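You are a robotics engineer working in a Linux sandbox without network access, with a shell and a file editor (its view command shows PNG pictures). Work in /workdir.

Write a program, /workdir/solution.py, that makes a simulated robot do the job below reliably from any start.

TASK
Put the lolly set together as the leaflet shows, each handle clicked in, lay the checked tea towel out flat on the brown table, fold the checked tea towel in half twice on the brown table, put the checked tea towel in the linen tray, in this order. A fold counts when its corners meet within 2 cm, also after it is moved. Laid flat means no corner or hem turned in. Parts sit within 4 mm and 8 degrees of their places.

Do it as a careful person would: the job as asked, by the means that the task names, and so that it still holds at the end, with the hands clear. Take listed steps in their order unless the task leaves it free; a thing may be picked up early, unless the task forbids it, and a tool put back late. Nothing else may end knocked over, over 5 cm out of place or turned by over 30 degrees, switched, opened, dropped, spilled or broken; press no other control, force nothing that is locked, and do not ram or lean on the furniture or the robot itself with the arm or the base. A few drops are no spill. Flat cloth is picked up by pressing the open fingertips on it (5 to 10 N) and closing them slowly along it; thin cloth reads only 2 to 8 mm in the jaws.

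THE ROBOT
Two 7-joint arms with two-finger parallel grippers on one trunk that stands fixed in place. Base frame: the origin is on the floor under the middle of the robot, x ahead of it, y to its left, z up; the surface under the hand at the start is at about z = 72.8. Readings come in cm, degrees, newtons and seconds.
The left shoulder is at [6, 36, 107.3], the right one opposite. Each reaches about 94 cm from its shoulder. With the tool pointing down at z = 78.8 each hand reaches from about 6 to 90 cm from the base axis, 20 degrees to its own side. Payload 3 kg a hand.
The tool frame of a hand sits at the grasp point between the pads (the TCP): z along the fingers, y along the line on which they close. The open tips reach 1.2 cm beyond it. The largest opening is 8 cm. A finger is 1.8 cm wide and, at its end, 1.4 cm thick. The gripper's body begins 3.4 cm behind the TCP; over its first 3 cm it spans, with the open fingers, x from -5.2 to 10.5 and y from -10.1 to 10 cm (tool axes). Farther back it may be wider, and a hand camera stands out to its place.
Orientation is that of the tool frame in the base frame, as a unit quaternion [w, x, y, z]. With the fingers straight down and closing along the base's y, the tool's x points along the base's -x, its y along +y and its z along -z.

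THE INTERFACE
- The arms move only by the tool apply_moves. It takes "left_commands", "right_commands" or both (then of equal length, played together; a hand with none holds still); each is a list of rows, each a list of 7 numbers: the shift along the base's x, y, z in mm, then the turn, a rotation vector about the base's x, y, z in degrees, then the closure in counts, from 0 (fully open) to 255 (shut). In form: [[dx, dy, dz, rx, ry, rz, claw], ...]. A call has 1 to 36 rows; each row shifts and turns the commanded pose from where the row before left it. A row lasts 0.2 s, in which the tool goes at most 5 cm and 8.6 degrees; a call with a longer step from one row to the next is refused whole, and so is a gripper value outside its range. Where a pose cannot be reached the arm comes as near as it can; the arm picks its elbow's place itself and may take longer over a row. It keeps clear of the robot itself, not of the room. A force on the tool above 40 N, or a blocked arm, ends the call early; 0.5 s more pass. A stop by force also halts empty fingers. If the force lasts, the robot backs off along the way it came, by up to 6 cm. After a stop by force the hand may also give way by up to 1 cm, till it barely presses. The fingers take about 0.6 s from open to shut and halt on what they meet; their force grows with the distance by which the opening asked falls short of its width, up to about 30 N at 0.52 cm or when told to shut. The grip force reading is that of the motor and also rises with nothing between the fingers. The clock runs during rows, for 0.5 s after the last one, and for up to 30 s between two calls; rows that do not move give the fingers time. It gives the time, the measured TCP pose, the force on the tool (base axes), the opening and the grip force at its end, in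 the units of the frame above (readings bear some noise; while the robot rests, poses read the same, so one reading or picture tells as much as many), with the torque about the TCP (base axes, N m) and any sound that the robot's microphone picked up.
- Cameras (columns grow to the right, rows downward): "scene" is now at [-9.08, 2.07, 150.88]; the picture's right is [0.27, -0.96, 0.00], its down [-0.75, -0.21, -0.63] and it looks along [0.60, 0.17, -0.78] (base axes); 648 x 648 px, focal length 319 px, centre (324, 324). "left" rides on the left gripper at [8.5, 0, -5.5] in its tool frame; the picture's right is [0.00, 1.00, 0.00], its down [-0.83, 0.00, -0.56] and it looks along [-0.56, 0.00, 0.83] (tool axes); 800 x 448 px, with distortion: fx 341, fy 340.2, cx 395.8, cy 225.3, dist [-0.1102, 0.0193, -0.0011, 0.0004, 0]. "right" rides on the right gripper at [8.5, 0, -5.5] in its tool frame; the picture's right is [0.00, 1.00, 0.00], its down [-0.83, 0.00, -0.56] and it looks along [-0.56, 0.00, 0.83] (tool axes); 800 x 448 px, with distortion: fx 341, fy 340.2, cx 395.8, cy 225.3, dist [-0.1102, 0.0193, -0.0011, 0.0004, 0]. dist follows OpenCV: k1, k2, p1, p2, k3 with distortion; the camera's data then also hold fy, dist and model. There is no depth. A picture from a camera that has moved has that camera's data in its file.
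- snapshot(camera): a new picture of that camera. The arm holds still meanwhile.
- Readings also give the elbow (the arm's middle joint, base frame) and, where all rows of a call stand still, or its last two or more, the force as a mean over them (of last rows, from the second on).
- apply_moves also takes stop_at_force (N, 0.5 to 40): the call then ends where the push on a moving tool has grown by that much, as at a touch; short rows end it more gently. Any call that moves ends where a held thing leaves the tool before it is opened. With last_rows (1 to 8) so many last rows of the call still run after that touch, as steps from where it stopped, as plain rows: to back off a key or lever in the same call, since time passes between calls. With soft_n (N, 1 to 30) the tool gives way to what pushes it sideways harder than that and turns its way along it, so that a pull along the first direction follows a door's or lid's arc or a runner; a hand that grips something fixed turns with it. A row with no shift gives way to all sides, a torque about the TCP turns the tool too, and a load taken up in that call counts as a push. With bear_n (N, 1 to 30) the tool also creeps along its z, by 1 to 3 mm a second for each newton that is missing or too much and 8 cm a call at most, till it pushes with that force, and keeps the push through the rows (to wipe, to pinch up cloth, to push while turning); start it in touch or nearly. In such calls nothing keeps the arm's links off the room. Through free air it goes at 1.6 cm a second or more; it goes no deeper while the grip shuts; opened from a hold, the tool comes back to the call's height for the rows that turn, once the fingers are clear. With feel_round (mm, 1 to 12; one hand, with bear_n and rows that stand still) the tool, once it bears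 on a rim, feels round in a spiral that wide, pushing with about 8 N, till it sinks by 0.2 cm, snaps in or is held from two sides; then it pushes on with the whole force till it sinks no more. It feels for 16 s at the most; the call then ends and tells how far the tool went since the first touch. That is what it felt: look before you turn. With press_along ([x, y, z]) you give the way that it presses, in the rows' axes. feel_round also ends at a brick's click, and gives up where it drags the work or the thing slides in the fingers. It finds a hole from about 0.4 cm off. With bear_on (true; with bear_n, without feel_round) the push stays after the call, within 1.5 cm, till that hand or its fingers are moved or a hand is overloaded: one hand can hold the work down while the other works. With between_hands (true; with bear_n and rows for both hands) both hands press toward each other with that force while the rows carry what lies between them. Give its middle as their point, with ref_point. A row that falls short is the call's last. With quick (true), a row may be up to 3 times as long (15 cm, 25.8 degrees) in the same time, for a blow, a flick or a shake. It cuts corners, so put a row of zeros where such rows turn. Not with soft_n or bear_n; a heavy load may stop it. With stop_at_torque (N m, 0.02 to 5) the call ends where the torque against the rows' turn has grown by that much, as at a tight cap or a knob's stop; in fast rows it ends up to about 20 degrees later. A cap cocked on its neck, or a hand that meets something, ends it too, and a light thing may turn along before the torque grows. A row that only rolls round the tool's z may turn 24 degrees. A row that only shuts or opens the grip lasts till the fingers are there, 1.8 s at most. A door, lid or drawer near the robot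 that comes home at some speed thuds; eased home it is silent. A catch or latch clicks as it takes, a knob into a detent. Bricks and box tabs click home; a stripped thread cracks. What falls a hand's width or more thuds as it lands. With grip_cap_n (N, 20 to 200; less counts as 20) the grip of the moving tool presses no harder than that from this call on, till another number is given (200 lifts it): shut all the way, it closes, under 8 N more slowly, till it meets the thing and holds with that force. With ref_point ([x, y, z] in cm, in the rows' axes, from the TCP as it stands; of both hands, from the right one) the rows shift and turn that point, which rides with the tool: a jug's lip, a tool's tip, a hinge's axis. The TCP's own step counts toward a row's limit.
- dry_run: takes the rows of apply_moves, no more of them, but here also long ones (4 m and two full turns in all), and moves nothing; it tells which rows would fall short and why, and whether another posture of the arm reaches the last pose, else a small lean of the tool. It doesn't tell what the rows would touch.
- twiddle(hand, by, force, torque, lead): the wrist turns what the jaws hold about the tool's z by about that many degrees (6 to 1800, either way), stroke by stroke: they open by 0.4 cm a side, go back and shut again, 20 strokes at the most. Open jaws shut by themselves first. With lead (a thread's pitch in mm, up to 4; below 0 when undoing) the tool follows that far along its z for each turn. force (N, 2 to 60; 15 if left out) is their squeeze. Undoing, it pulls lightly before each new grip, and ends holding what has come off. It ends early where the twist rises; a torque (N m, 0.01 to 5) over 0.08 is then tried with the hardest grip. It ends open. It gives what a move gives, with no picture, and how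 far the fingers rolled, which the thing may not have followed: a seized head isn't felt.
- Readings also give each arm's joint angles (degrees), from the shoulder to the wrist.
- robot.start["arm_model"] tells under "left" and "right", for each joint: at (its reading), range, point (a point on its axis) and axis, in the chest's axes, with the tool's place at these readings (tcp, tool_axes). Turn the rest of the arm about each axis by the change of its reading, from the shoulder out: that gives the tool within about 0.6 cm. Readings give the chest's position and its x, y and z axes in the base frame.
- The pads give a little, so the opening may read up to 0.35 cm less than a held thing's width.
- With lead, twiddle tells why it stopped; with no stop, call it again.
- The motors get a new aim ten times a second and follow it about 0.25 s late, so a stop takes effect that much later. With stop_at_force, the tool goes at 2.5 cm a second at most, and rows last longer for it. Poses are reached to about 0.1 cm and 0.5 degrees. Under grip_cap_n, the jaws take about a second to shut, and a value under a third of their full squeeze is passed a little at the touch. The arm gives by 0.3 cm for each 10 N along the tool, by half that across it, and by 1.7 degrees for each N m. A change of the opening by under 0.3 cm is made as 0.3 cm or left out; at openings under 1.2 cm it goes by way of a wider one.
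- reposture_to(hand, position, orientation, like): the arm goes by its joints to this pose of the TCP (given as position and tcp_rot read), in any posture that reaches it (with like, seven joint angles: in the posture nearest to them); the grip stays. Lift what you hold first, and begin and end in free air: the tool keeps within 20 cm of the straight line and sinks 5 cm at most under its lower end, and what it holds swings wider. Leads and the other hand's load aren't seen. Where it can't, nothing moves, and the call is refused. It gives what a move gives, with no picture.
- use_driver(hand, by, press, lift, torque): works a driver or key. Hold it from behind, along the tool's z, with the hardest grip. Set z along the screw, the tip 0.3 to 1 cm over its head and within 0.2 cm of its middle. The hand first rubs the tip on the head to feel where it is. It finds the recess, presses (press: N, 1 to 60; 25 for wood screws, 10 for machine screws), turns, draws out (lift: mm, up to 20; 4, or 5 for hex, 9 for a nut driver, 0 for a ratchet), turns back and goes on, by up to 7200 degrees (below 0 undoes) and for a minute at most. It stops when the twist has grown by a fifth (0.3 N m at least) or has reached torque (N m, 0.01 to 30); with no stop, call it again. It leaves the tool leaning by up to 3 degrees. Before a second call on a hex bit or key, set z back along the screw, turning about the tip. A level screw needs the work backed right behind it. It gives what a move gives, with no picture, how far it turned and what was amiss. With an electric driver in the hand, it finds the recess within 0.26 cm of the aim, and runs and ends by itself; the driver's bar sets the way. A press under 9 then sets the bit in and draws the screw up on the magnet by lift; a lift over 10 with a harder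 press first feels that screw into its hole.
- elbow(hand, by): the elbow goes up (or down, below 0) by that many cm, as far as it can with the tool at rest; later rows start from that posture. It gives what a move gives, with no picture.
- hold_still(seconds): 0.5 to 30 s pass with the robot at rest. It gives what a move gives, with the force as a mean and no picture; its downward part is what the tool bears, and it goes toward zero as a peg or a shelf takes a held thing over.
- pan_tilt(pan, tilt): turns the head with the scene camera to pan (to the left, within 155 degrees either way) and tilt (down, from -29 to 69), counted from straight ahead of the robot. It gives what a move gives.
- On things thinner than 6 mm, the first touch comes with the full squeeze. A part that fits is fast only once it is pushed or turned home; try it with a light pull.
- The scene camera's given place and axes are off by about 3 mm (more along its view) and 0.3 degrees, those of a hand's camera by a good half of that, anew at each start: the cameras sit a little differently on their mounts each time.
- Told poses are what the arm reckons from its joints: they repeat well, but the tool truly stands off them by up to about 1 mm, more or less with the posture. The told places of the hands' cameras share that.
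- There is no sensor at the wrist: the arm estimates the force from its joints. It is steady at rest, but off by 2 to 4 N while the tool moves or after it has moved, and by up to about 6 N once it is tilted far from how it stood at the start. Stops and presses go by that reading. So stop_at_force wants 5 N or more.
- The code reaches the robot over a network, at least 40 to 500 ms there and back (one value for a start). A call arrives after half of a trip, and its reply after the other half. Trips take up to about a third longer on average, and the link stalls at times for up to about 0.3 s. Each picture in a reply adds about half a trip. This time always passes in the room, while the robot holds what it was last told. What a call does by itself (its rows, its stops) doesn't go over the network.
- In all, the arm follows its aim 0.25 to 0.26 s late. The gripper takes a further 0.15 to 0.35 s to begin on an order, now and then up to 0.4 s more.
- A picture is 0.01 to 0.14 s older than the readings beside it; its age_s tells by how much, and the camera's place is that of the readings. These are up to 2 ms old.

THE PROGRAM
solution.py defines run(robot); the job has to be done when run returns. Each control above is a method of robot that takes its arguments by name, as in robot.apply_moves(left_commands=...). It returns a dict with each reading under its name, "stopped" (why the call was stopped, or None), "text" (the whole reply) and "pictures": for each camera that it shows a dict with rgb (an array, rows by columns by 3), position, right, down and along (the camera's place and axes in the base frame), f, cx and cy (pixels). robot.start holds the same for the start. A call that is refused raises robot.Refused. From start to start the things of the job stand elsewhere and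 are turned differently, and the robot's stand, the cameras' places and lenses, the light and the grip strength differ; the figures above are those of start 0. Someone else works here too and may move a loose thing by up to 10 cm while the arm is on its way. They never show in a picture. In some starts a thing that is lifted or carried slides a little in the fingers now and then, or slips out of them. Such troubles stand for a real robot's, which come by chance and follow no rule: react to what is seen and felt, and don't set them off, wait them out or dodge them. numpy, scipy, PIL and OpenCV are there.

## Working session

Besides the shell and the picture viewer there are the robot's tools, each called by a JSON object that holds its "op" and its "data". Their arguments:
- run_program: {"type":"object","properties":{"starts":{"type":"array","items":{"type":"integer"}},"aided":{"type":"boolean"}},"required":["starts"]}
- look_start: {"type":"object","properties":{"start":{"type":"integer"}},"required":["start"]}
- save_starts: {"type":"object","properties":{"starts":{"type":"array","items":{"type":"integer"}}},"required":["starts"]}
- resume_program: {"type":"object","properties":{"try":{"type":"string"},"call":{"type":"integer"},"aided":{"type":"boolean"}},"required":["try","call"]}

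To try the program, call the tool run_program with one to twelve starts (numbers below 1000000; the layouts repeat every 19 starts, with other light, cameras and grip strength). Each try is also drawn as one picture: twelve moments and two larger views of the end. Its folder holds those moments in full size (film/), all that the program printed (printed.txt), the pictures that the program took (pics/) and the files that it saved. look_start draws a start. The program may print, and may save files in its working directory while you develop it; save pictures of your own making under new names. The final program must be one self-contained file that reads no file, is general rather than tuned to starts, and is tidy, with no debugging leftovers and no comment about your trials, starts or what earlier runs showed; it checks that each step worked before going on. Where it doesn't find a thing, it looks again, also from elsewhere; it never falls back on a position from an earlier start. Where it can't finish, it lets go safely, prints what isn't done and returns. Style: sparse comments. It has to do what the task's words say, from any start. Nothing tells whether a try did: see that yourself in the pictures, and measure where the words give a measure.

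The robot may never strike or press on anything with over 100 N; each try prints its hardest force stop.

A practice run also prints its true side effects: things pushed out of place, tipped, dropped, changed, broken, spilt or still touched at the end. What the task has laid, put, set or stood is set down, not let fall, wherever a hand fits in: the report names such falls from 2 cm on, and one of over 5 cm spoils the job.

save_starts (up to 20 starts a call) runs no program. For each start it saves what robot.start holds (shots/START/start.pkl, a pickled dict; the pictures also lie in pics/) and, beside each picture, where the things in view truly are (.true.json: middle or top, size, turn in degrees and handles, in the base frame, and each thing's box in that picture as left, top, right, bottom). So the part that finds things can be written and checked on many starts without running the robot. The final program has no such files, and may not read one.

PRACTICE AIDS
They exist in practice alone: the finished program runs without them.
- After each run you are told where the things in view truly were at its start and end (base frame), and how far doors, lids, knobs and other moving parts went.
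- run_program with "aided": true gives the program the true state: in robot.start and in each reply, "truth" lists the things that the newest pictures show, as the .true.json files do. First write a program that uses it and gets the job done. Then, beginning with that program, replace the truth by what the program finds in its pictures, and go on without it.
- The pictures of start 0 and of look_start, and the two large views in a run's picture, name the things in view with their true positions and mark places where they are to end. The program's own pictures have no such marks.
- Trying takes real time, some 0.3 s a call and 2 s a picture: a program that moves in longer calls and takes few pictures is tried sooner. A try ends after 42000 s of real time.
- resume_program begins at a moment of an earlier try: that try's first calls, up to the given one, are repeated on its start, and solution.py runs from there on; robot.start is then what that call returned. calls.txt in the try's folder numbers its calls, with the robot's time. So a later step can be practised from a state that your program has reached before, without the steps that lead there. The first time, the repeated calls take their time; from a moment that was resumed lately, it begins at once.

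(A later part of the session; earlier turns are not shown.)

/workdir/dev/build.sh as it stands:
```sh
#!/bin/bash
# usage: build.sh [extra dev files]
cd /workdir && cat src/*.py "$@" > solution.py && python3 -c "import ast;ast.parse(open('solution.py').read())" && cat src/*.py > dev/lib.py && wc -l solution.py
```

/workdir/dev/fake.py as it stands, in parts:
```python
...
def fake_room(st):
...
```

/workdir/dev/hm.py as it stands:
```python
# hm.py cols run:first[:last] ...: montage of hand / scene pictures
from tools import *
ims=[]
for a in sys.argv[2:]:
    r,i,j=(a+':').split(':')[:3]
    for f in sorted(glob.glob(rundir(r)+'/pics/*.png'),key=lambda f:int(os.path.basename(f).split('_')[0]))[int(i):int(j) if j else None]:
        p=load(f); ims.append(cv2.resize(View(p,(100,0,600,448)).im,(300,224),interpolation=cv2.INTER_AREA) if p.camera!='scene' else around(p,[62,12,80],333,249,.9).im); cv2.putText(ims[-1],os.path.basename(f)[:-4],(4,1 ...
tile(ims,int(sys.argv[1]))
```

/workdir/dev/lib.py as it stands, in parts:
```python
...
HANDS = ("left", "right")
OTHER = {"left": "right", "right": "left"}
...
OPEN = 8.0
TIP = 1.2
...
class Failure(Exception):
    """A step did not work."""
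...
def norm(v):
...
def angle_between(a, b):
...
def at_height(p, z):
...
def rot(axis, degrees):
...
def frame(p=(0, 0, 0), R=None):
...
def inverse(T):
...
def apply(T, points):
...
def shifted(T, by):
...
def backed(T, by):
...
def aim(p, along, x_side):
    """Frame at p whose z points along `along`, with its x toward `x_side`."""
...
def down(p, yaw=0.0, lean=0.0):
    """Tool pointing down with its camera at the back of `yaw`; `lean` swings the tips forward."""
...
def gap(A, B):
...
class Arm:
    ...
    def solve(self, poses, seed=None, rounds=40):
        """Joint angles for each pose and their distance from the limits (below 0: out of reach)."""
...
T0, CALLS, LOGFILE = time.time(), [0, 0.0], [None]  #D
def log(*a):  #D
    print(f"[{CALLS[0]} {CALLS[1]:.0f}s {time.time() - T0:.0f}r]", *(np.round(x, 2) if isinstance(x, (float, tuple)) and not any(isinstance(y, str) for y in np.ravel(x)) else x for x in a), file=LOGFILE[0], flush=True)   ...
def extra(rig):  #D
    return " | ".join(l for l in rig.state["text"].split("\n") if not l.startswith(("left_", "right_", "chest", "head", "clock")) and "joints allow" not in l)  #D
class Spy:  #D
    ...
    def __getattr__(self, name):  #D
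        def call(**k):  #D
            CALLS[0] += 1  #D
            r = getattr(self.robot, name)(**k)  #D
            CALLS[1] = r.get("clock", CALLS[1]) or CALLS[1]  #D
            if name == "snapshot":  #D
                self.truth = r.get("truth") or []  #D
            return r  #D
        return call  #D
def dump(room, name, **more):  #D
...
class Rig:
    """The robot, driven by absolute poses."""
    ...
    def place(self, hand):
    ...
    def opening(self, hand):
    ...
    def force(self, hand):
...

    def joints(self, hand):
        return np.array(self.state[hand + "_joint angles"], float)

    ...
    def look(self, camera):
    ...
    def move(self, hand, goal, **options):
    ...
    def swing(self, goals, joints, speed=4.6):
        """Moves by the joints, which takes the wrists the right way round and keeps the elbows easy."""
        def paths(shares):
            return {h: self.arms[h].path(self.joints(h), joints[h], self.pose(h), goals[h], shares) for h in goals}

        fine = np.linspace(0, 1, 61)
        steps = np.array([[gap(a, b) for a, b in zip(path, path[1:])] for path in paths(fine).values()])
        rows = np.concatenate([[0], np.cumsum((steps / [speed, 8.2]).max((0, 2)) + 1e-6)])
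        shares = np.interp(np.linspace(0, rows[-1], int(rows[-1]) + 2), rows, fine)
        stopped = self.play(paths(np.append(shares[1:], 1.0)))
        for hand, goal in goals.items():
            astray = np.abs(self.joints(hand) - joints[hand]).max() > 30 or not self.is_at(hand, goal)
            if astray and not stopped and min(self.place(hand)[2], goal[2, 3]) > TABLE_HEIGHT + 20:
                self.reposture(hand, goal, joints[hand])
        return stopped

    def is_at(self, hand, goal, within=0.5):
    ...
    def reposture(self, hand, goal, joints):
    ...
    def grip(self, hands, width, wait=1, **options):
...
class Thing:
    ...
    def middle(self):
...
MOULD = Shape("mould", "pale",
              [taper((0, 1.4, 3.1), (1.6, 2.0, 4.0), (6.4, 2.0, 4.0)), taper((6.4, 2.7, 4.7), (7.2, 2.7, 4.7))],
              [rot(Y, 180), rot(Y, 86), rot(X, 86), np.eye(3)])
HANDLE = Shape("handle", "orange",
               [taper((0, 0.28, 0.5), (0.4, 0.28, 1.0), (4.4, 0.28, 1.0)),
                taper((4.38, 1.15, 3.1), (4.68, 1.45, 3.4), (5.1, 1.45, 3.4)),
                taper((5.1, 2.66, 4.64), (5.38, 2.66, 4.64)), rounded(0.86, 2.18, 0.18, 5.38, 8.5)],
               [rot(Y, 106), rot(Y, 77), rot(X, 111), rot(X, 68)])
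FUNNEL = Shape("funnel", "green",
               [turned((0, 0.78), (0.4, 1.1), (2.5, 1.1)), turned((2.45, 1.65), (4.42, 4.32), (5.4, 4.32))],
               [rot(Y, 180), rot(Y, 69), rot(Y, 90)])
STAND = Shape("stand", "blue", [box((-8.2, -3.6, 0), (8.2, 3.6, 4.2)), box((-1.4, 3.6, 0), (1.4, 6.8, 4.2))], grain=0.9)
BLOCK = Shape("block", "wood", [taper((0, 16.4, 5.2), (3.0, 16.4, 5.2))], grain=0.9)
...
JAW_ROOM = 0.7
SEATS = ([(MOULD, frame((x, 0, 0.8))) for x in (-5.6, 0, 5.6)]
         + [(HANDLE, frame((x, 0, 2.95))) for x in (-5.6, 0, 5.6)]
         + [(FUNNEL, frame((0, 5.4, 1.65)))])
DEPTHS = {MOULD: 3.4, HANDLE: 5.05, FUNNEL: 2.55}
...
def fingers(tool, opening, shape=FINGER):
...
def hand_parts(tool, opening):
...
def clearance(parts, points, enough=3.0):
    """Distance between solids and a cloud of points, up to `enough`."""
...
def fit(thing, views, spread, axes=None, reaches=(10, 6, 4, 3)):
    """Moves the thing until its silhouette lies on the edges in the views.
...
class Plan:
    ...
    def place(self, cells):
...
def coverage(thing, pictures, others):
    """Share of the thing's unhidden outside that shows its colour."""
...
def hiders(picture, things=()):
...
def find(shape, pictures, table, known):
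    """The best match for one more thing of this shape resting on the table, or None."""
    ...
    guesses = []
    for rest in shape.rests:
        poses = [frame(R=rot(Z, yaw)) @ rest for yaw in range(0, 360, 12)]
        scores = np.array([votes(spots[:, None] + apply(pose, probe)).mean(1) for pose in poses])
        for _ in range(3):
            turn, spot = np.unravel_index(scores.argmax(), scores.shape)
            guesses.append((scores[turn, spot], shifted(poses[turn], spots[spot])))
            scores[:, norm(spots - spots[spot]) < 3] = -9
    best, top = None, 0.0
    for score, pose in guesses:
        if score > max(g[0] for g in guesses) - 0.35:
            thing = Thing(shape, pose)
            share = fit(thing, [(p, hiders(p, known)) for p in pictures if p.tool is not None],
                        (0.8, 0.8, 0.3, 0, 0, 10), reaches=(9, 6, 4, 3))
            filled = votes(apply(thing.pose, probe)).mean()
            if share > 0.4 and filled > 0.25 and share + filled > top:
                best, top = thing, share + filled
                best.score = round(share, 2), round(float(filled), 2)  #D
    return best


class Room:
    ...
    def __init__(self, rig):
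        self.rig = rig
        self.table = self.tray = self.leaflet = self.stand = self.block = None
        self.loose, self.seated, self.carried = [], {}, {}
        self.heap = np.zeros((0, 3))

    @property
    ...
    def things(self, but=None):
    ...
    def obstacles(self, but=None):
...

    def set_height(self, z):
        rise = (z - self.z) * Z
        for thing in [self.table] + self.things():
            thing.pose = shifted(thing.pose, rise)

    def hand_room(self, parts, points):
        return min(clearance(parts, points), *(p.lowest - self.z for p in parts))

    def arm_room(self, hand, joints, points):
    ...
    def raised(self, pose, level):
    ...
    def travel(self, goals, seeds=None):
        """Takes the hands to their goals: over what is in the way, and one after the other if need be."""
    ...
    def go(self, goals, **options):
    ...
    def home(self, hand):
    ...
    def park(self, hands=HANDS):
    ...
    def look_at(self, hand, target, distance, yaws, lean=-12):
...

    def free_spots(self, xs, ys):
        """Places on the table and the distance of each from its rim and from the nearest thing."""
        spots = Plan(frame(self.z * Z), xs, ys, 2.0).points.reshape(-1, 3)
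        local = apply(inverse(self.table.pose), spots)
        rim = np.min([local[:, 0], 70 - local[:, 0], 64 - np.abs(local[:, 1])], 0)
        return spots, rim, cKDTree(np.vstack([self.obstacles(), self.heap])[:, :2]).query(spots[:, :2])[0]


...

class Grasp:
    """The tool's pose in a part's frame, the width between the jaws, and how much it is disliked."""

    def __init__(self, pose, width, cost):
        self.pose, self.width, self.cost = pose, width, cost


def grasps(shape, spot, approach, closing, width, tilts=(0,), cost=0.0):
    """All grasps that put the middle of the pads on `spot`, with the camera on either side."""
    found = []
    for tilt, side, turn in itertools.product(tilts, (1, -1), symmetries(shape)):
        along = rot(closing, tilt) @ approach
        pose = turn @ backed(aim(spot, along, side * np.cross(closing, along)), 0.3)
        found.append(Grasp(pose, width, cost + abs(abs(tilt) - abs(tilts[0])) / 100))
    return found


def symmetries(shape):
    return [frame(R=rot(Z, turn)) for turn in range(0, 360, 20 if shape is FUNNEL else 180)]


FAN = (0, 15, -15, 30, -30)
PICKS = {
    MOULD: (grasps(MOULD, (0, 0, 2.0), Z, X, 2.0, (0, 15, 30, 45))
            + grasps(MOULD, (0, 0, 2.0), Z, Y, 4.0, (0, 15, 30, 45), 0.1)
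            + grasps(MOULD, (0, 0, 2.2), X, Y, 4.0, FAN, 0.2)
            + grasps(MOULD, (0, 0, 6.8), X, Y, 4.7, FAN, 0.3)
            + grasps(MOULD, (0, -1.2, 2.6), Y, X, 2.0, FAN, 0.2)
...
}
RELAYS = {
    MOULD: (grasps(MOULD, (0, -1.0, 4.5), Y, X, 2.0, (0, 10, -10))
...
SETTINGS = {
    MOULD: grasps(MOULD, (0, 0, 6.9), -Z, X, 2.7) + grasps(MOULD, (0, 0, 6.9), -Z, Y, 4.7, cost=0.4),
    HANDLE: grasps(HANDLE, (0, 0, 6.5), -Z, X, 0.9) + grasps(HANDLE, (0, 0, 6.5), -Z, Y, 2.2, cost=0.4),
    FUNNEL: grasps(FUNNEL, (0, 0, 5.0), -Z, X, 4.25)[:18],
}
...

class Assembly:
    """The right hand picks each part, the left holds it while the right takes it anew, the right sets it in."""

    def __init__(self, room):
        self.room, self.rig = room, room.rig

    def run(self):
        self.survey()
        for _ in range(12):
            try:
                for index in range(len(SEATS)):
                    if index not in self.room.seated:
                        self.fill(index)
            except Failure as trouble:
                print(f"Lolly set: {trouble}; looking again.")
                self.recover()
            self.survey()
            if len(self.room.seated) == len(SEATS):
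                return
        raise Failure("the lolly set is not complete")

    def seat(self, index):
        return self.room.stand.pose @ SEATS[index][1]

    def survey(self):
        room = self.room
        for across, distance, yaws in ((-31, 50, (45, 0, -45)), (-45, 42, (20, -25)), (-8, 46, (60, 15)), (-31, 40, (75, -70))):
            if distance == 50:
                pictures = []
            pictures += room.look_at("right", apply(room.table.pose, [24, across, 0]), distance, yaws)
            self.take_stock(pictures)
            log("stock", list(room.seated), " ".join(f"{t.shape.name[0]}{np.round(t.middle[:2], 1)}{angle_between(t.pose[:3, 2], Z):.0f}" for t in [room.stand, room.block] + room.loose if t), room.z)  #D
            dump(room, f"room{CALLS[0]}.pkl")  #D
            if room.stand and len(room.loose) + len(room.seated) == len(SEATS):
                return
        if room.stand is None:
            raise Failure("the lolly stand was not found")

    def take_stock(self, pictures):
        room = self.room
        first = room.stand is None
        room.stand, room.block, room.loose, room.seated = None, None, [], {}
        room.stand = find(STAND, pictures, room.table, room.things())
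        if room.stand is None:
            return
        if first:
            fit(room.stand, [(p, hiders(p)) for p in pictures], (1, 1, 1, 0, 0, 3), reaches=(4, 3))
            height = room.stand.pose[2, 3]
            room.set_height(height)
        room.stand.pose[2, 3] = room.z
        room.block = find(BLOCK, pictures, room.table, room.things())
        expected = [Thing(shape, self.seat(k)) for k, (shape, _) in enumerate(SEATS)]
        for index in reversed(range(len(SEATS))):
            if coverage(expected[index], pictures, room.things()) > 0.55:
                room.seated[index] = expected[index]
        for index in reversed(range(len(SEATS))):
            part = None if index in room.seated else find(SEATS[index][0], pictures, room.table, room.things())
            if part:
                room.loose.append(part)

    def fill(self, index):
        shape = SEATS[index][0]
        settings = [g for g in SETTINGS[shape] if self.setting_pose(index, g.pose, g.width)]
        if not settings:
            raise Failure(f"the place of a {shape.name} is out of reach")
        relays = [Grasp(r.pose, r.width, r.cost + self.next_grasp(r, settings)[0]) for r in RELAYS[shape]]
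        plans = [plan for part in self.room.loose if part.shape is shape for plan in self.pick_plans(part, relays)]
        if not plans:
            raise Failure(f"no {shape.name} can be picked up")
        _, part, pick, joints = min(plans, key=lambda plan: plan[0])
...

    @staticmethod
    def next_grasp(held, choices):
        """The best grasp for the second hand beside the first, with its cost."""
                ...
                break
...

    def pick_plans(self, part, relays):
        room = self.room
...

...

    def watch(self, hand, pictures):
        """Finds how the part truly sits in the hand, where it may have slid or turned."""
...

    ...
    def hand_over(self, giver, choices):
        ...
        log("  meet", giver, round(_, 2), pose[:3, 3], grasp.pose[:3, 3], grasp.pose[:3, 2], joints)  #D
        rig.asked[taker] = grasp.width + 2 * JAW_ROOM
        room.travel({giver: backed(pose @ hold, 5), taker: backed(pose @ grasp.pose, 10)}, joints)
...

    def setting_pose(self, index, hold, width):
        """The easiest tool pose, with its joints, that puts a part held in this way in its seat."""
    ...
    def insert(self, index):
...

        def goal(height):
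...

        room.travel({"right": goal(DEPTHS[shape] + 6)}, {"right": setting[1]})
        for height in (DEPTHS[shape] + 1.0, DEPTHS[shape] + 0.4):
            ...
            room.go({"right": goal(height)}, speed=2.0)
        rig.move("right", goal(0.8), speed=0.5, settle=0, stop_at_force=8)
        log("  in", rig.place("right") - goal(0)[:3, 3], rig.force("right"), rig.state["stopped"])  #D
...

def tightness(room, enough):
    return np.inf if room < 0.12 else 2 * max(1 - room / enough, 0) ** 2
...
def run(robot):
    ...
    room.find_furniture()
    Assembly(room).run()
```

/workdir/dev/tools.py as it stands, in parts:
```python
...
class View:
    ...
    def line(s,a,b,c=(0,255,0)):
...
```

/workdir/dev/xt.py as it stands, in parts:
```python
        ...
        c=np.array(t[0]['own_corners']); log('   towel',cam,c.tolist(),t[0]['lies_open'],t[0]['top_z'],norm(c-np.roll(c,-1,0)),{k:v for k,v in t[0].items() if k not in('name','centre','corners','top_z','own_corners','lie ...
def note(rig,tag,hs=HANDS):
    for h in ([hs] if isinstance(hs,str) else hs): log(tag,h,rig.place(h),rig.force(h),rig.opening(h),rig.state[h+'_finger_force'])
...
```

View /workdir/dev/a.png

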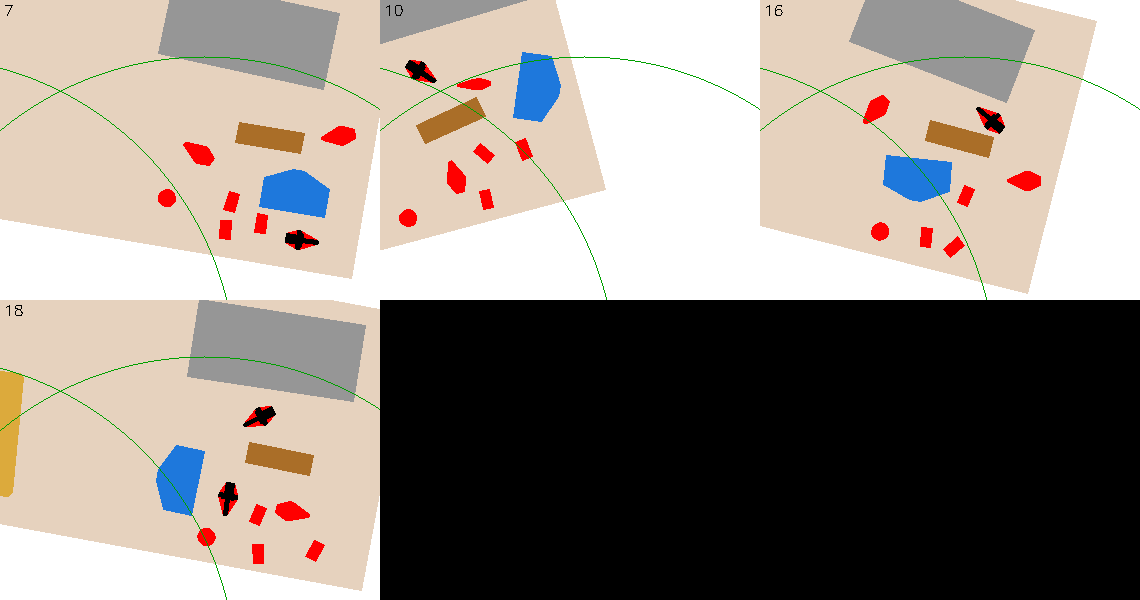

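```bash
cd /workdir && cut -c1-200 runs/016_start14/log.txt | grep -v meet | head -40; cat runs/016_start14/printed.txt | head; cd dev; python3 hm.py 4 016_start0:10:22
```

```text
[3 2s 3r] travel ['left', 'right'] 3.0 0
[12 11s 11r] mount [ 0.19 -0.12 -0.51] 0.69
[12 11s 11r] mount [ 0.09 -0.1  -0.2 ] 0.72
[14 13s 14r] travel ['right'] 3.0 0
[17 17s 18r] travel ['right'] 3.0 0
[20 21s 20r] travel ['right'] 3.0 0
[23 24s 27r] stock [] s[ 58.6 -27.6]0 b[ 64.3 -53.3]0 f[ 40.3 -34.2]180 h[ 63.1 -71.3]106 h[ 49.8 -37.2]106 h[ 48.4 -57.4]106 m[ 39.8 -43.4]180 m[ 40.8 -50.4]180 m[ 39.1 -59. ]180 72.75
[23 24s 30r] fill 0 cost 0.51 [ 39.08 -58.97  76.29] [0.  0.  1.7] [0. 0. 1.] 2.0
[23 24s 30r] travel ['right'] 3.0 0
[26 32s 35r]   pick look 0.98 [ 39.06 -59.    76.23] [0.07 0.81]
[28 34s 37r]   pick look 1.0 [ 39.11 -58.97  76.19] [0.1  0.39]
[30 38s 40r]   closed right 1.92 2.0 [ 0.  -2.5  2.3]
[31 40s 42r] travel ['right', 'left'] 3.0 0
[37 48s 53r]   watch right 0.5 [ 0.18 -0.07 -0.  ] [-0.16 -2.05  0.55] [ -0.7  -0.5 -18. ]
[40 54s 59r]   closed left 2.0 2.0 [-2.5 -1.1 -0.2]
[43 57s 63r] travel ['left', 'right'] 3.0 0
[49 67s 75r]   watch left 0.66 [-0.01 -0.03 -0.07] [0.7  0.88 0.19] [0 0 0]
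[52 71s 80r]   closed right 2.63 2.7 [-1.1 -2.3 -0.4]
[55 75s 84r] travel ['right'] 3.0 0
[58 82s 91r]   watch right 0.9 [ 0.14  0.02 -0.08] [-0.01 -0.49 -0.05] [0 0 0]
[58 82s 91r]   stand 0.9 [-0.16  0.01  0.  ] 0.53
[60 83s 93r]   watch right 0.95 [ 0.01  0.01 -0.01] [0.22 0.2  0.14] [0 0 0]
[60 83s 93r]   stand 0.7 [ 0.04 -0.02  0.  ] 0.25
[62 86s 97r]   in [0.03 0.1  0.83] [-0.9 -1.6  1.4] None
[63 89s 99r]   home [0.03 0.02 0.31] [-0.8 -2.3  0.8] stopped in row 8 (right hand): the force on the tool changed by as much as was asked; the commanded pose now lies on the row's line, as far along 
[66 92s 101r]   after 0.98 [0.   0.04 0.33]
[66 92s 103r] fill 1 cost 0.65 [ 40.77 -50.43  76.24] [-0.   -0.08  1.71] [0.   0.26 0.97] 2.0
[66 92s 103r] travel ['right'] 3.0 0
[69 98s 107r]   pick look 0.8 [ 40.3  -50.41  76.29] [0.47 0.24]
[71 99s 108r]   pick look 0.89 [ 40.82 -50.52  76.16] [0.13 0.35]
[73 103s 111r]   closed right 1.92 2.0 [ 1.4 -2.2  0. ]
[74 105s 113r] travel ['right', 'left'] 2.8 0
[79 112s 124r]   watch right 0.52 [-0.71 -0.07 -0.35] [-0.38  3.59  0.29] [ -0.7  -0.5 -18. ]
[82 117s 130r]   closed left 1.92 2.0 [-1.9 -1.  -1.6]
[85 121s 134r] travel ['left', 'right'] 3.0 0
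[90 129s 145r]   watch left 0.64 [-0.45 -0.05  0.39] [ 0.22 -3.29  0.43] [ -0.7  -0.5 -18. ]
[93 134s 149r]   closed right 2.63 2.7 [ 0.3 -3.4 -0.2]
[96 137s 152r] travel ['right'] 3.0 0
[99 144s 159r]   watch right 0.75 [ 0.19  0.03 -0.07] [-0.28 -1.31 -1.28] [0 0 0]
[99 144s 159r]   stand 0.83 [-0.06  0.13  0.  ] 0.77
Lolly set: the mould is not to be seen in the right hand; looking again.
Traceback (most recent call last):
  File "solution.py", line 1163, in run
    self.fill(index)
    ~~~~~~~~~^^^^^^^
  File "solution.py", line 1223, in fill
    self.hand_over("right", relays)
    ~~~~~~~~~~~~~~^^^^^^^^^^^^^^^^^
  File "solution.py", line 1359, in hand_over
    part = self.watch(giver, [rig.look(giver), rig.look(taker)])
```

View /workdir/dev/a.png

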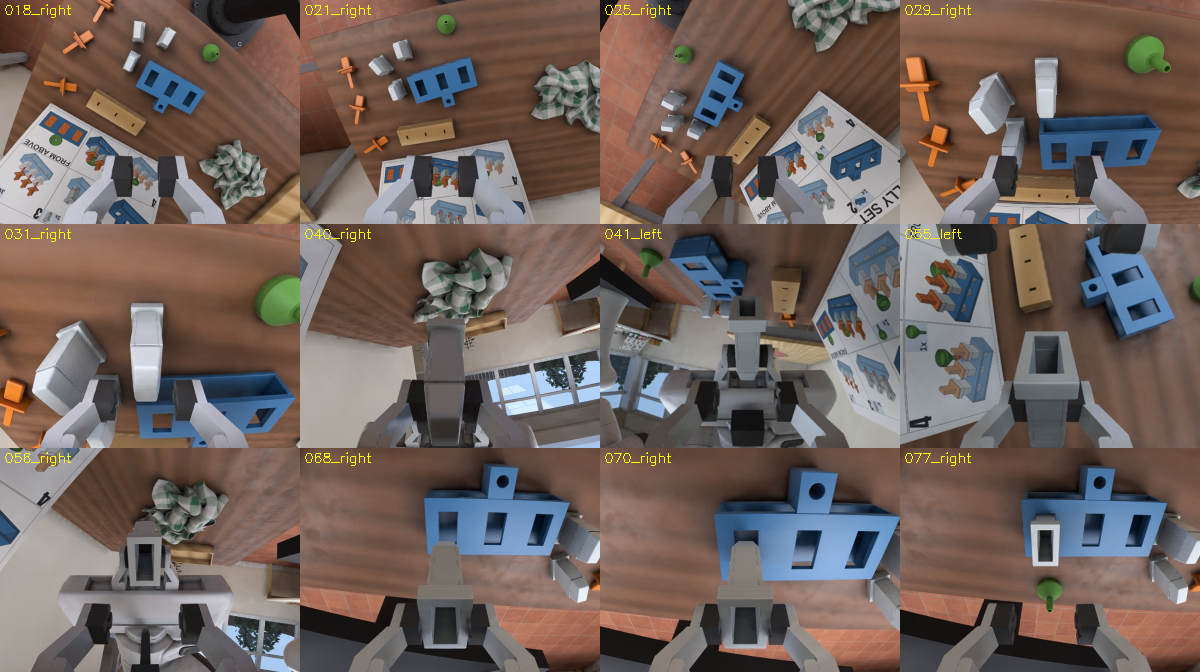

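```bash
cd /workdir && grep -E " in | home| after|stock" runs/016_start0/log.txt | sed 's/the force on the tool changed by as much as was asked; the commanded pose now lies on the row.s line,//' | cut -c1-330; grep -v -E "meet|travel" runs/016_start1/log.txt | tail -8 | cut -c1-200; head -3 runs/016_start1/printed.txt | cut -c1-400
```

```text
[22 21s 24r] stock [] s[55.8 -8.6]0 b[ 70.1 -14.1]0 f[40.6 -8. ]180 h[ 75.2 -30.8]106 h[ 52.1 -34.7]106 h[ 63. -34.]106 m[ 46.6 -18.8]180 m[ 56.6 -21. ]180 m[ 50.3 -24.5]180 72.64
[60 77s 88r]   in [0.01 0.02 0.81] [0.  1.  2.1] None
[61 79s 90r]   home [0.03 0.03 0.59] [-0.8  0.   0.4] stopped in row 7 (right hand):  as far along as the tool got
[64 82s 93r]   after 0.92 [-0.12  0.04  0.56]
[101 137s 155r]   in [ 0.   -0.04  0.8 ] [1.2 0.7 2.1] None
[102 139s 156r]   home [ 0.02 -0.04  0.56] [-1.3  0.7  2.1] stopped in row 5 (right hand):  as far along as the tool got
[105 142s 159r]   after 0.96 [-0.04 -0.01  0.58]
[142 192s 215r]   in [ 0.03 -0.08  0.81] [0.4 0.1 0.9] None
[143 193s 217r]   home [ 0.04 -0.1   0.54] [-0.5  0.   0.6] stopped in row 6 (right hand):  as far along as the tool got
[146 196s 219r]   after 0.86 [ 0.02 -0.07  0.56]
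[185 246s 274r]   in [-0.11 -0.02  0.79] [0.8 0.5 2.6] None
[186 250s 280r]   home [0.34 0.13 0.62] [-2.1 -0.8  3.7] heard: snap | stopped in row 18 (right hand):  as far along as the tool got
[189 254s 284r]   after 0.96 [0.23 0.14 0.69]
[228 306s 341r]   in [0.06 0.03 0.81] [-0.9 -0.1  1.2] None
[229 310s 346r]   home [0.16 0.06 0.66] [-0.8  0.5  4. ] heard: snap | stopped in row 15 (right hand):  as far along as the tool got
[232 312s 349r]   after 0.86 [0.01 0.1  0.63]
[269 360s 403r]   in [0.02 0.02 0.77] [-0.8 -0.4  2. ] None
[270 364s 408r]   home [0.1  0.08 0.6 ] [-0.2 -1.1  4. ] heard: snap | stopped in row 16 (right hand):  as far along as the tool got
[273 367s 412r]   after 0.86 [-0.    0.06  0.71]
[311 437s 498r]   in [-0.07 -0.07  0.77] [-1.   0.   2.2] None
[312 440s 502r]   home [ 0.06  0.03 -0.01] [ 0.8 -1.3  3. ] stopped in row 13 (right hand):  as far along as the tool got
[315 443s 505r]   after 0.81 [-0.55 -0.13 -0.  ]
[324 453s 513r] stock []  72.64
[331 461s 520r] stock [6, 5, 4, 3, 2, 1, 0] s[55.6 -8.5]0 b[ 70.  -14.1]0 72.8
[230 359s 398r]   home [0.16 0.02 0.59] [0.5 0.2 3. ] heard: snap | stopped in row 16 (right hand): the force on the tool changed by as much as was asked; the commanded pose now lies on the row's line
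[233 362s 401r]   after 0.94 [0.06 0.07 0.63]
[233 362s 402r] fill 5 cost 0.13 [ 71.1  -56.08  74.39] [-0.6  0.   7.1] [1. 0. 0.] 2.2
[237 370s 407r]   pick look 0.99 [ 70.96 -56.    74.65] [0.29 0.34]
[239 372s 409r]   pick look 0.99 [ 70.97 -56.    74.7 ] [0.34 0.34]
[241 376s 412r]   closed right 2.11 2.2 [ 0.4  0.2 -1.1]
[247 385s 423r]   watch right 0.84 [-0.03  0.08  0.01] [ 0.24  0.69 -0.3 ] [0 0 0]
[250 390s 427r]   closed left 0.2 0.3 [-1.4 -3.2  1.6]
Lolly set: a move was stopped: stopped in row 6 (left hand): the held thing left the tool; the commanded pose is now the measured one; looking again.
Traceback (most recent call last):
  File "solution.py", line 1163, in run
```

```bash
cd /workdir && python3 - <<'E'
import re
def sub(f,a,b,n=1):
    s=open(f).read(); assert s.count(a)>=1,(f,a); open(f,'w').write(s.replace(a,b) if n==0 else s.replace(a,b,n))
open('dev/ed.py','w').write('''def sub(f,a,b,n=1):
    f='/workdir/src/'+f
    import glob; f=glob.glob(f+'*')[0]
    s=open(f).read(); assert s.count(a)>=1,(f,a); assert n!=1 or s.count(a)==1,('many',f,a)
    open(f,'w').write(s.replace(a,b))
def between(f,a,b,new):
    import glob; f=glob.glob('/workdir/src/'+f+'*')[0]
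    s=open(f).read(); i=s.index(a); j=s.index(b,i+1) if b else len(s)
    open(f,'w').write(s[:i]+new+s[j:])
''')
E
cd dev && python3 - <<'E'
from ed import *
between('20','class Grasp','def symmetries','''class Grasp:
    """The tool's pose in a part's frame, the width between the jaws, and how much it is disliked."""

    def __init__(self, pose, width, cost, skew=0.0):
        self.pose, self.width, self.cost = pose, width, cost
        self.span = (width + 1.8 * abs(np.sin(np.radians(skew)))) / np.cos(np.radians(skew))
        self.opening = self.span + 2 * JAW_ROOM


def grasps(shape, spot, approach, closing, width, tilts=(0,), cost=0.0, skews=(0,)):
    """All grasps that put the middle of the pads on `spot`, with the camera on either side."""
    found = []
    for tilt, skew, side, turn in itertools.product(tilts, skews, (1, -1), symmetries(shape)):
        jaws = rot(approach, skew) @ closing
        along = rot(jaws, tilt) @ approach
        pose = turn @ backed(aim(spot, along, side * np.cross(jaws, along)), 0.3)
        found.append(Grasp(pose, width, cost + (abs(abs(tilt) - abs(tilts[0])) + abs(skew)) / 100, skew))
    return found


''')
sub('20','RELAYS = {','''SHIFTS = {
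    MOULD: PICKS[MOULD] + grasps(MOULD, (0, 0, 1.2), Z, X, 2.0, (0, 20, 40), 0.2, (25, -25)),
    HANDLE: (PICKS[HANDLE] + grasps(HANDLE, (0, 0, 1.6), X, Y, 1.0, FAN, 0.3, (30, -30))
             + grasps(HANDLE, (-1.75, 0, 5.24), X, Z, 0.3, FAN, 0.6, (0, 25, -25))),
    FUNNEL: PICKS[FUNNEL] + grasps(FUNNEL, (0, 0, 1.0), Z, X, 1.1),
}
RELAYS = {''')

between('22','class Assembly','    @staticmethod','''class Assembly:
    """The right hand picks each part, the left holds it while the right takes it anew, the right sets it in."""

    def __init__(self, room):
        self.room, self.rig = room, room.rig
        self.clicked = set()

    def run(self):
        for _ in range(14):
            try:
                self.survey()
                if len(self.room.seated) == len(SEATS):
                    return
                for index in range(len(SEATS)):
                    if index not in self.room.seated:
                        self.fill(index)
            except Failure as trouble:
                print(f"Lolly set: {trouble}; looking again.")
                log("TROUBLE", trouble)  #D
                self.recover()
        raise Failure("the lolly set is not complete")

    def seat(self, index):
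        return self.room.stand.pose @ SEATS[index][1]

    def survey(self):
        room, pictures = self.room, []
        for across, distance, yaws in ((-31, 50, (45, 0, -45)), (-8, 46, (60, 15)), (-45, 42, (20, -25)), (-31, 40, (75, -70))):
            pictures += room.look_at("right", apply(room.table.pose, [24, across, 0]), distance, yaws)
            self.take_stock(pictures)
            if room.stand and not room.felt:
                room.feel_table()
                self.take_stock(pictures)
            log("stock", list(room.seated), " ".join(f"{t.shape.name[0]}{np.round(t.middle[:2], 1)}{angle_between(t.pose[:3, 2], Z):.0f}" for t in [room.stand, room.block] + room.loose if t), room.z)  #D
            dump(room, f"room{CALLS[0]}.pkl")  #D
            if room.stand and len(room.loose) + len(room.seated) == len(SEATS):
                return
        if room.stand is None:
            raise Failure("the lolly stand was not found")

    def take_stock(self, pictures):
        room = self.room
        if room.stand and fit(room.stand, [(p, hiders(p, room.things())) for p in pictures], (0.6, 0.6, 0, 0, 0, 3)) < 0.6:
            room.stand = None
        room.block, room.loose, room.seated = None, [], {}
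        room.stand = room.stand or find(STAND, pictures, room.table, room.things())
        if room.stand is None:
            return
        room.stand.pose[2, 3] = room.z
        room.block = find(BLOCK, pictures, room.table, room.things())
        expected = [Thing(shape, self.seat(k)) for k, (shape, _) in enumerate(SEATS)]
        for index in reversed(range(len(SEATS))):
            if coverage(expected[index], pictures, room.things()) > 0.55:
                room.seated[index] = expected[index]
        for index in reversed(range(len(SEATS))):
            part = None if index in room.seated else find(SEATS[index][0], pictures, room.table, room.things())
            if part:
                room.loose.append(part)

    def fill(self, index):
        shape = SEATS[index][0]
        settings = [g for g in SETTINGS[shape] if self.setting_pose(index, g.pose, g.width)]
        if not settings:
            raise Failure(f"the place of a {shape.name} is out of reach")
        relays = [Grasp(r.pose, r.width, r.cost + self.next_grasp(r, settings)[0]) for r in RELAYS[shape]]
        parts = [part for part in self.room.loose if part.shape is shape]
        plans = [plan for part in parts for plan in self.pick_plans("right", part, PICKS[shape], relays)]
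        if min((plan[0] for plan in plans), default=np.inf) > 1.0 + 0.5 * (shape is not HANDLE):
            shifts = [plan for part in parts for hand in HANDS for plan in self.pick_plans(hand, part, SHIFTS[shape])]
            if not shifts:
                raise Failure(f"no {shape.name} is within reach")
            self.pick(*min(shifts, key=lambda plan: plan[0])[1:])
            raise Failure(f"a {shape.name} has to be put down where there is more room")
        log("fill", index, "cost", min(plans, key=lambda plan: plan[0])[0])  #D
        self.pick(*min(plans, key=lambda plan: plan[0])[1:])
        self.hand_over("right", relays)
        self.hand_over("left", settings)
        self.insert(index)

''')
between('22','    def pick_plans','    def watch','''    def pick_plans(self, hand, part, choices, relays=None):
        room, arm = self.room, self.rig.arms[hand]
        picks = [g for g in choices if (part.pose @ g.pose)[2, 2] < -0.6]
        tools = [self.pick_pose(part, g) for g in picks]
        if not picks:
            return []
        joints, slack = arm.solve(tools)
        slack = np.minimum(slack, arm.solve([backed(t, 10) for t in tools], joints)[1])
        points, plans = room.obstacles(part), []
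        costs = [g.cost + max(20 - s, 0) / 30 for g, s in zip(picks, slack)]
        for k in np.argsort(costs):
            if slack[k] < 4 or any(plan[0] <= costs[k] for plan in plans):
                continue
            parts = [p for back in (0, 3, 6, 10) for p in hand_parts(backed(tools[k], back), picks[k].opening)]
            free = min(clearance(parts, points), parts[2].lowest - room.z, room.arm_room(hand, joints[k], points))
            cost = costs[k] + tightness(free, 1.2) + 0.5 * (clearance(parts, room.heap) < 0)
            if np.isfinite(cost) and relays:
                cost += self.next_grasp(picks[k], relays)[0]
            if np.isfinite(cost):
                plans.append((cost, hand, part, picks[k], joints[k]))
        return plans

    def pick_pose(self, part, grasp):
        tool = part.pose @ grasp.pose
        lowest = min(f.lowest for f in fingers(tool, grasp.opening))
        return shifted(tool, max(0.0, self.room.z + 0.15 - lowest) * Z)

    def pick(self, hand, part, grasp, joints):
        room, rig = self.room, self.rig
        log("  pick", hand, part.middle, grasp.pose[:3, 3], grasp.pose[:3, 2], grasp.width)  #D
        rig.asked[hand] = grasp.opening
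        room.travel({hand: backed(self.pick_pose(part, grasp), 10), OTHER[hand]: room.home(OTHER[hand])}, {hand: joints})
        planned = part.middle
        for back in (3.0, 0.0):
            picture = rig.look(hand)
            share = fit(part, [(picture, hiders(picture, room.things()))], (0.6, 0.6, 0.05, 0, 0, 6), reaches=(14, 8, 4, 3))
            log("  pick look", round(share, 2), part.middle - planned)  #D
            if share < 0.45 or norm(planned - part.middle) > 0.9:
                raise Failure(f"a {part.shape.name} is not where it was")
            if back:
                room.go({hand: backed(self.pick_pose(part, grasp), back)}, speed=2.0)
        tool = self.pick_pose(part, grasp)
        rig.move(hand, tool, speed=0.5, stop_at_force=8)
        if not rig.is_at(hand, tool, 0.4):
            raise Failure(f"the fingers met something on the way to a {part.shape.name}")
        self.close_on(hand, part, grasp)
        room.loose.remove(part)
        room.go({hand: shifted(backed(rig.pose(hand), 3), 7 * Z)}, speed=2.5)

    def close_on(self, hand, part, grasp):
        width = self.rig.grip(hand, 0.0)
        log("  closed", hand, width, grasp.width, self.rig.force(hand))  #D
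        if not max(grasp.width - 0.5, 0.05) < width < grasp.span + 0.4:
            self.rig.grip(hand, grasp.opening)
            raise Failure(f"the {hand} hand did not get hold of a {part.shape.name}")
        self.room.carried[hand] = part.shape, inverse(part.pose) @ self.rig.pose(hand)

''')
sub('22',"        best, top = None, 0.0\n        slides","        note('watch', hand=hand, shape=shape.name, hold=hold, n=len(pictures), poses={h: rig.pose(h) for h in HANDS}, openings={h: rig.opening(h) for h in HANDS}, things=[(t.shape.name, t.pose) for t in room.things()])  #D\n        best, top = None, 0.0\n        slides")
sub('22',"rig.asked[taker] = grasp.width + 2 * JAW_ROOM","rig.asked[taker] = grasp.opening")
sub('22','''room.travel({"right": goal(DEPTHS[shape] + 6)}, {"right": setting[1]})''','''room.travel({"right": goal(DEPTHS[shape] + 6), "left": room.home("left")}, {"right": setting[1]})''')
between('22','        rig.move("right", goal(0.8)','def tightness','''        rig.move("right", goal(0.4), speed=0.5, settle=0, stop_at_force=8)
        log("  in", rig.place("right") - goal(0)[:3, 3], rig.force("right"), rig.state["stopped"])  #D
        if not rig.is_at("right", goal(0.4), 0.6):
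            raise Failure(f"the {shape.name} does not go into its place")
        rig.move("right", goal(-1.8), speed=0.12, stop_at_force=33 if shape is HANDLE else 7)
        log("  home", rig.place("right") - goal(0)[:3, 3], rig.force("right"), extra(rig)[:40])  #D
        if shape is HANDLE and not rig.heard("snap", "click"):
            raise Failure("a handle did not click in")
        if abs(rig.place("right")[2] - goal(0)[2, 3]) > 0.45:
            raise Failure(f"the {shape.name} does not sit in its place")
        self.let_go("right")
        room.seated[index] = Thing(shape, self.seat(index))

    def let_go(self, hand):
        self.rig.grip(hand, self.rig.opening(hand) + 1.0)
        del self.room.carried[hand]
        self.room.go({hand: backed(self.rig.pose(hand), 9)}, speed=2.5)

    def put_down(self, hand):
        """Sets the part in a hand on a free place of the table, as nearly at rest as the hold allows."""
        room, rig = self.room, self.rig
        shape, hold = room.carried[hand]
        stances = []
        for rest, turn, share in itertools.product(shape.rests, symmetries(shape), np.linspace(0, 1, 7)):
            tool = rest @ turn @ hold
            tilt = share * angle_between(tool[:3, 2], -Z)
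            tool = frame(R=rot(np.cross(tool[:3, 2], -Z), tilt)) @ tool
            part = Thing(shape, tool @ inverse(hold))
            tool = shifted(tool, -at_height(part.middle, part.lowest))
            *tips, body = hand_parts(tool, rig.opening(hand) + 1.0)
            if min(body.lowest - 0.8, *(tip.lowest + 0.3 for tip in tips)) > 0 and tool[2, 2] < -0.45:
                stances.append((tilt + 20 * tool[2, 2], tool))
        stance = min(stances, key=lambda s: s[0], default=(0, down(TIP * Z)))[1]
        spots, rim, free = room.free_spots((38, 70), (-58, 12))
        worth = np.minimum(free, 13) + np.minimum(rim, 9) - 0.05 * norm(spots[:, :2] - [52, -25])
        worth -= np.maximum(norm((spots - rig.arms[hand].shoulder)[:, :2]) - 70, 0)
        tools = [frame(spot, rot(Z, yaw)) @ stance for spot in spots[np.argsort(-worth)[:60:4]] for yaw in range(0, 360, 20)]
        joints, slack = rig.arms[hand].solve(tools)
        points = room.obstacles()
        costs = np.array([tightness(clearance(hand_parts(t, OPEN), points), 3.0) for t in tools]) + np.arange(len(tools)) / 200
        for k in np.argsort(costs + np.maximum(25 - slack, 0) / 20):
            if slack[k] > 4 and np.isfinite(costs[k]) and room.arm_room(hand, joints[k], points) > 1:
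                room.travel({hand: shifted(tools[k], 5 * Z), OTHER[hand]: room.home(OTHER[hand])}, {hand: joints[k]})
                rig.move(hand, shifted(tools[k], -1.0 * Z), speed=0.3, stop_at_force=6)
                log("  put down", hand, tools[k][:3, 3], rig.place(hand), tools[k][:3, 2])  #D
                return self.let_go(hand)
        raise Failure(f"there is no room to put the {shape.name} down")

    def recover(self):
        room, rig = self.room, self.rig
        rig.rest()
        holders = [hand for hand in room.carried if rig.opening(hand) > 0.06][:1]
        room.carried = {hand: room.carried[hand] for hand in holders}
        for hand in set(HANDS) - set(holders):
            if rig.asked[hand] == 0:
                rig.grip(hand, rig.opening(hand) + 2 * JAW_ROOM)
            rig.move(hand, backed(rig.pose(hand), 8), speed=2.0)
        for hand in holders:
            rig.move(hand, room.raised(rig.pose(hand), 18), speed=2.0)
            self.put_down(hand)
        room.park(["left"])


''')
sub('05',"    def joints(self, hand):","""    def heard(self, *sounds):
        return any(line.startswith("heard") and sound in line for line in self.state["text"].splitlines() for sound in sounds)

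    def joints(self, hand):""")
sub('18',"        self.heap = np.zeros((0, 3))\n","        self.heap, self.felt = np.zeros((0, 3)), False\n")
between('18',"    def set_height","    def hand_room","")
sub('18',"    def free_spots(","""    def feel_table(self):
        rig = self.rig
        spots, rim, free = self.free_spots((40, 68), (-60, 10))
        touch = down(spots[np.argmax(np.minimum(free, 4 * rim))] + TIP * Z)
        points, rig.asked["right"] = self.obstacles(), 1.5
        touch = max((touch @ frame(R=rot(Z, yaw)) for yaw in (0, 30, -30, 60, -60, 90)),
                    key=lambda tool: clearance(hand_parts(tool, 1.5), points))
        self.travel({"right": shifted(touch, 2.5 * Z)})
        if not rig.move("right", shifted(touch, -2.5 * Z), speed=0.16, stop_at_force=6):
            raise Failure("the table is not where it was seen")
        rise, self.felt = (rig.place("right")[2] - touch[2, 3]) * Z, True
        for thing in [self.table] + self.things():
            thing.pose = shifted(thing.pose, rise)
        self.go({"right": shifted(touch, 12 * Z)})

    def free_spots(""")
sub('16',"if share > 0.4 and filled > 0.25 and share + filled > top:","if share > 0.4 * doubt and filled > 0.25 * doubt and share + filled > top:")
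sub('16',"    best, top = None, 0.0\n    for score","    best, top, doubt = None, 0.0, 0.5 if shape is STAND else 1.0\n    for score")
sub('01','''            if name == "snapshot":  #D\n''','''            if name == "snapshot":  #D\n                PICS[0] += 1  #D\n''')
sub('01',"def extra(","""PICS = [0]  #D
def note(kind, **k):  #D
    pickle.dump(dict(k, kind=kind, pic=PICS[0], call=CALLS[0]), open("notes.pkl", "ab"))  #D
def extra(""")
E
sed -i 's/note(rig/show(rig/g' xt.py; ./build.sh; (OMP_NUM_THREADS=1 timeout 550 python3 m9.py 0 7 9 10 12 16 18); ls ../runs/016_start0/pics | head -8
```

```text
1857 solution.py
0 FAIL at 0: the mould does not sit in its place
7 FAIL at 0: the mould does not sit in its place
9 FAIL at 0: the mould does not sit in its place
10 FAIL at 0: the mould does not sit in its place
12 FAIL at 0: the mould does not sit in its place
16 FAIL at 0: the mould does not sit in its place
18 FAIL at 0: the mould does not sit in its place
000_left.json
000_left.png
000_right.json
000_right.png
000_scene.json
000_scene.png
001_left.json
001_left.png
```

```bash
cd /workdir/dev && cat > m9.py <<'E'
from fake import *
from multiprocessing import Pool
lib.fit=lambda *a,**k:1.0
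oc=Assembly.close_on
def co(self,hand,part,grasp): self.rig.robot.floor[hand]=grasp.width; oc(self,hand,part,grasp)
Assembly.close_on=co
Assembly.watch=lambda self,hand,p:Thing(self.room.carried[hand][0],self.rig.pose(hand)@inverse(self.room.carried[hand][1]))
om=Rig.move
def mv(s,h,g,**k):
    if k.get('speed')==0.12: g=shifted(g,1.8*Z)
    if k.get('speed')==0.3: g=shifted(g,1.0*Z); s.put=True
    return om(s,h,g,**k)
Rig.move=mv; Rig.heard=lambda *a:True; Rig.put=False
ol=Assembly.let_go
def lg(s,h):
    if s.rig.put: s.room.loose.append(s.watch(h,0)); s.rig.put=False
    ol(s,h); s.rig.robot.floor={h:0 for h in HANDS}
Assembly.let_go=lg
def one(st):
    lib.LOGFILE[0]=open(f'/tmp/f{st}.txt','w')
    room=fake_room(st); A=Assembly(room); t0=time.time(); out=''
    for _ in range(4):
        try:
            for i in range(7):
                if i not in room.seated: A.fill(i)
        except Failure as e:
            out+=f' [{i}: {e}]'
            try: A.recover()
            except Failure as e: out+=f' RECOVER {e}'; break
    L=open(f'/tmp/f{st}.txt').read().split('\n')
    return f'{st} {len(room.seated)} {room.rig.robot.t:.0f}s rep {room.rig.robot.rep} cpu {time.time()-t0:.0f} costs '+' '.join(l.split('cost')[1].split()[0] for l in L if 'cost' in l)+out
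with Pool(2) as P:
    for r in P.imap_unordered(one,[int(a) for a in sys.argv[1:]] or range(19)): print(r,flush=True)
E
OMP_NUM_THREADS=1 timeout 550 python3 m9.py 7 9 10 12 16 18
```

```text
9 7 445s rep 10 cpu 40 costs 0.65 0.76 1.01 0.0 0.45 0.0 0.84 [5: a handle has to be put down where there is more room]
7 7 449s rep 11 cpu 44 costs 0.45 0.48 0.65 0.0 0.01 0.0 0.84 [5: a handle has to be put down where there is more room]
10 7 445s rep 11 cpu 41 costs 0.45 0.45 0.45 0.0 0.17 0.0 0.79 [5: a handle has to be put down where there is more room]
12 7 440s rep 10 cpu 44 costs 0.45 0.55 0.65 0.0 0.6 0.0 0.84 [5: a handle has to be put down where there is more room]
18 7 475s rep 8 cpu 28 costs 0.45 0.45 0.76 0.01 0.0 0.0 0.82 [4: a handle has to be put down where there is more room] [5: a handle has to be put down where there is more room]
16 7 447s rep 5 cpu 39 costs 0.45 0.65 0.83 0.0 0.0 0.3 0.84 [5: a handle has to be put down where there is more room]
```

```bash
cd /workdir/dev && python3 - <<'E'
from ed import *
sub('05',"                self.reposture(hand, goal, joints[hand])\n","                log('  reposture', hand, self.joints(hand) - joints[hand], gap(self.pose(hand), goal))  #D\n                self.reposture(hand, goal, joints[hand])\n")
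sub('90',"    Assembly(room).run()\n","    Assembly(room).run()\n    room.park()\n    dump(room, f'room{CALLS[0]}.pkl')  #D\n")
E
./build.sh
```

```text
1860 solution.py
```

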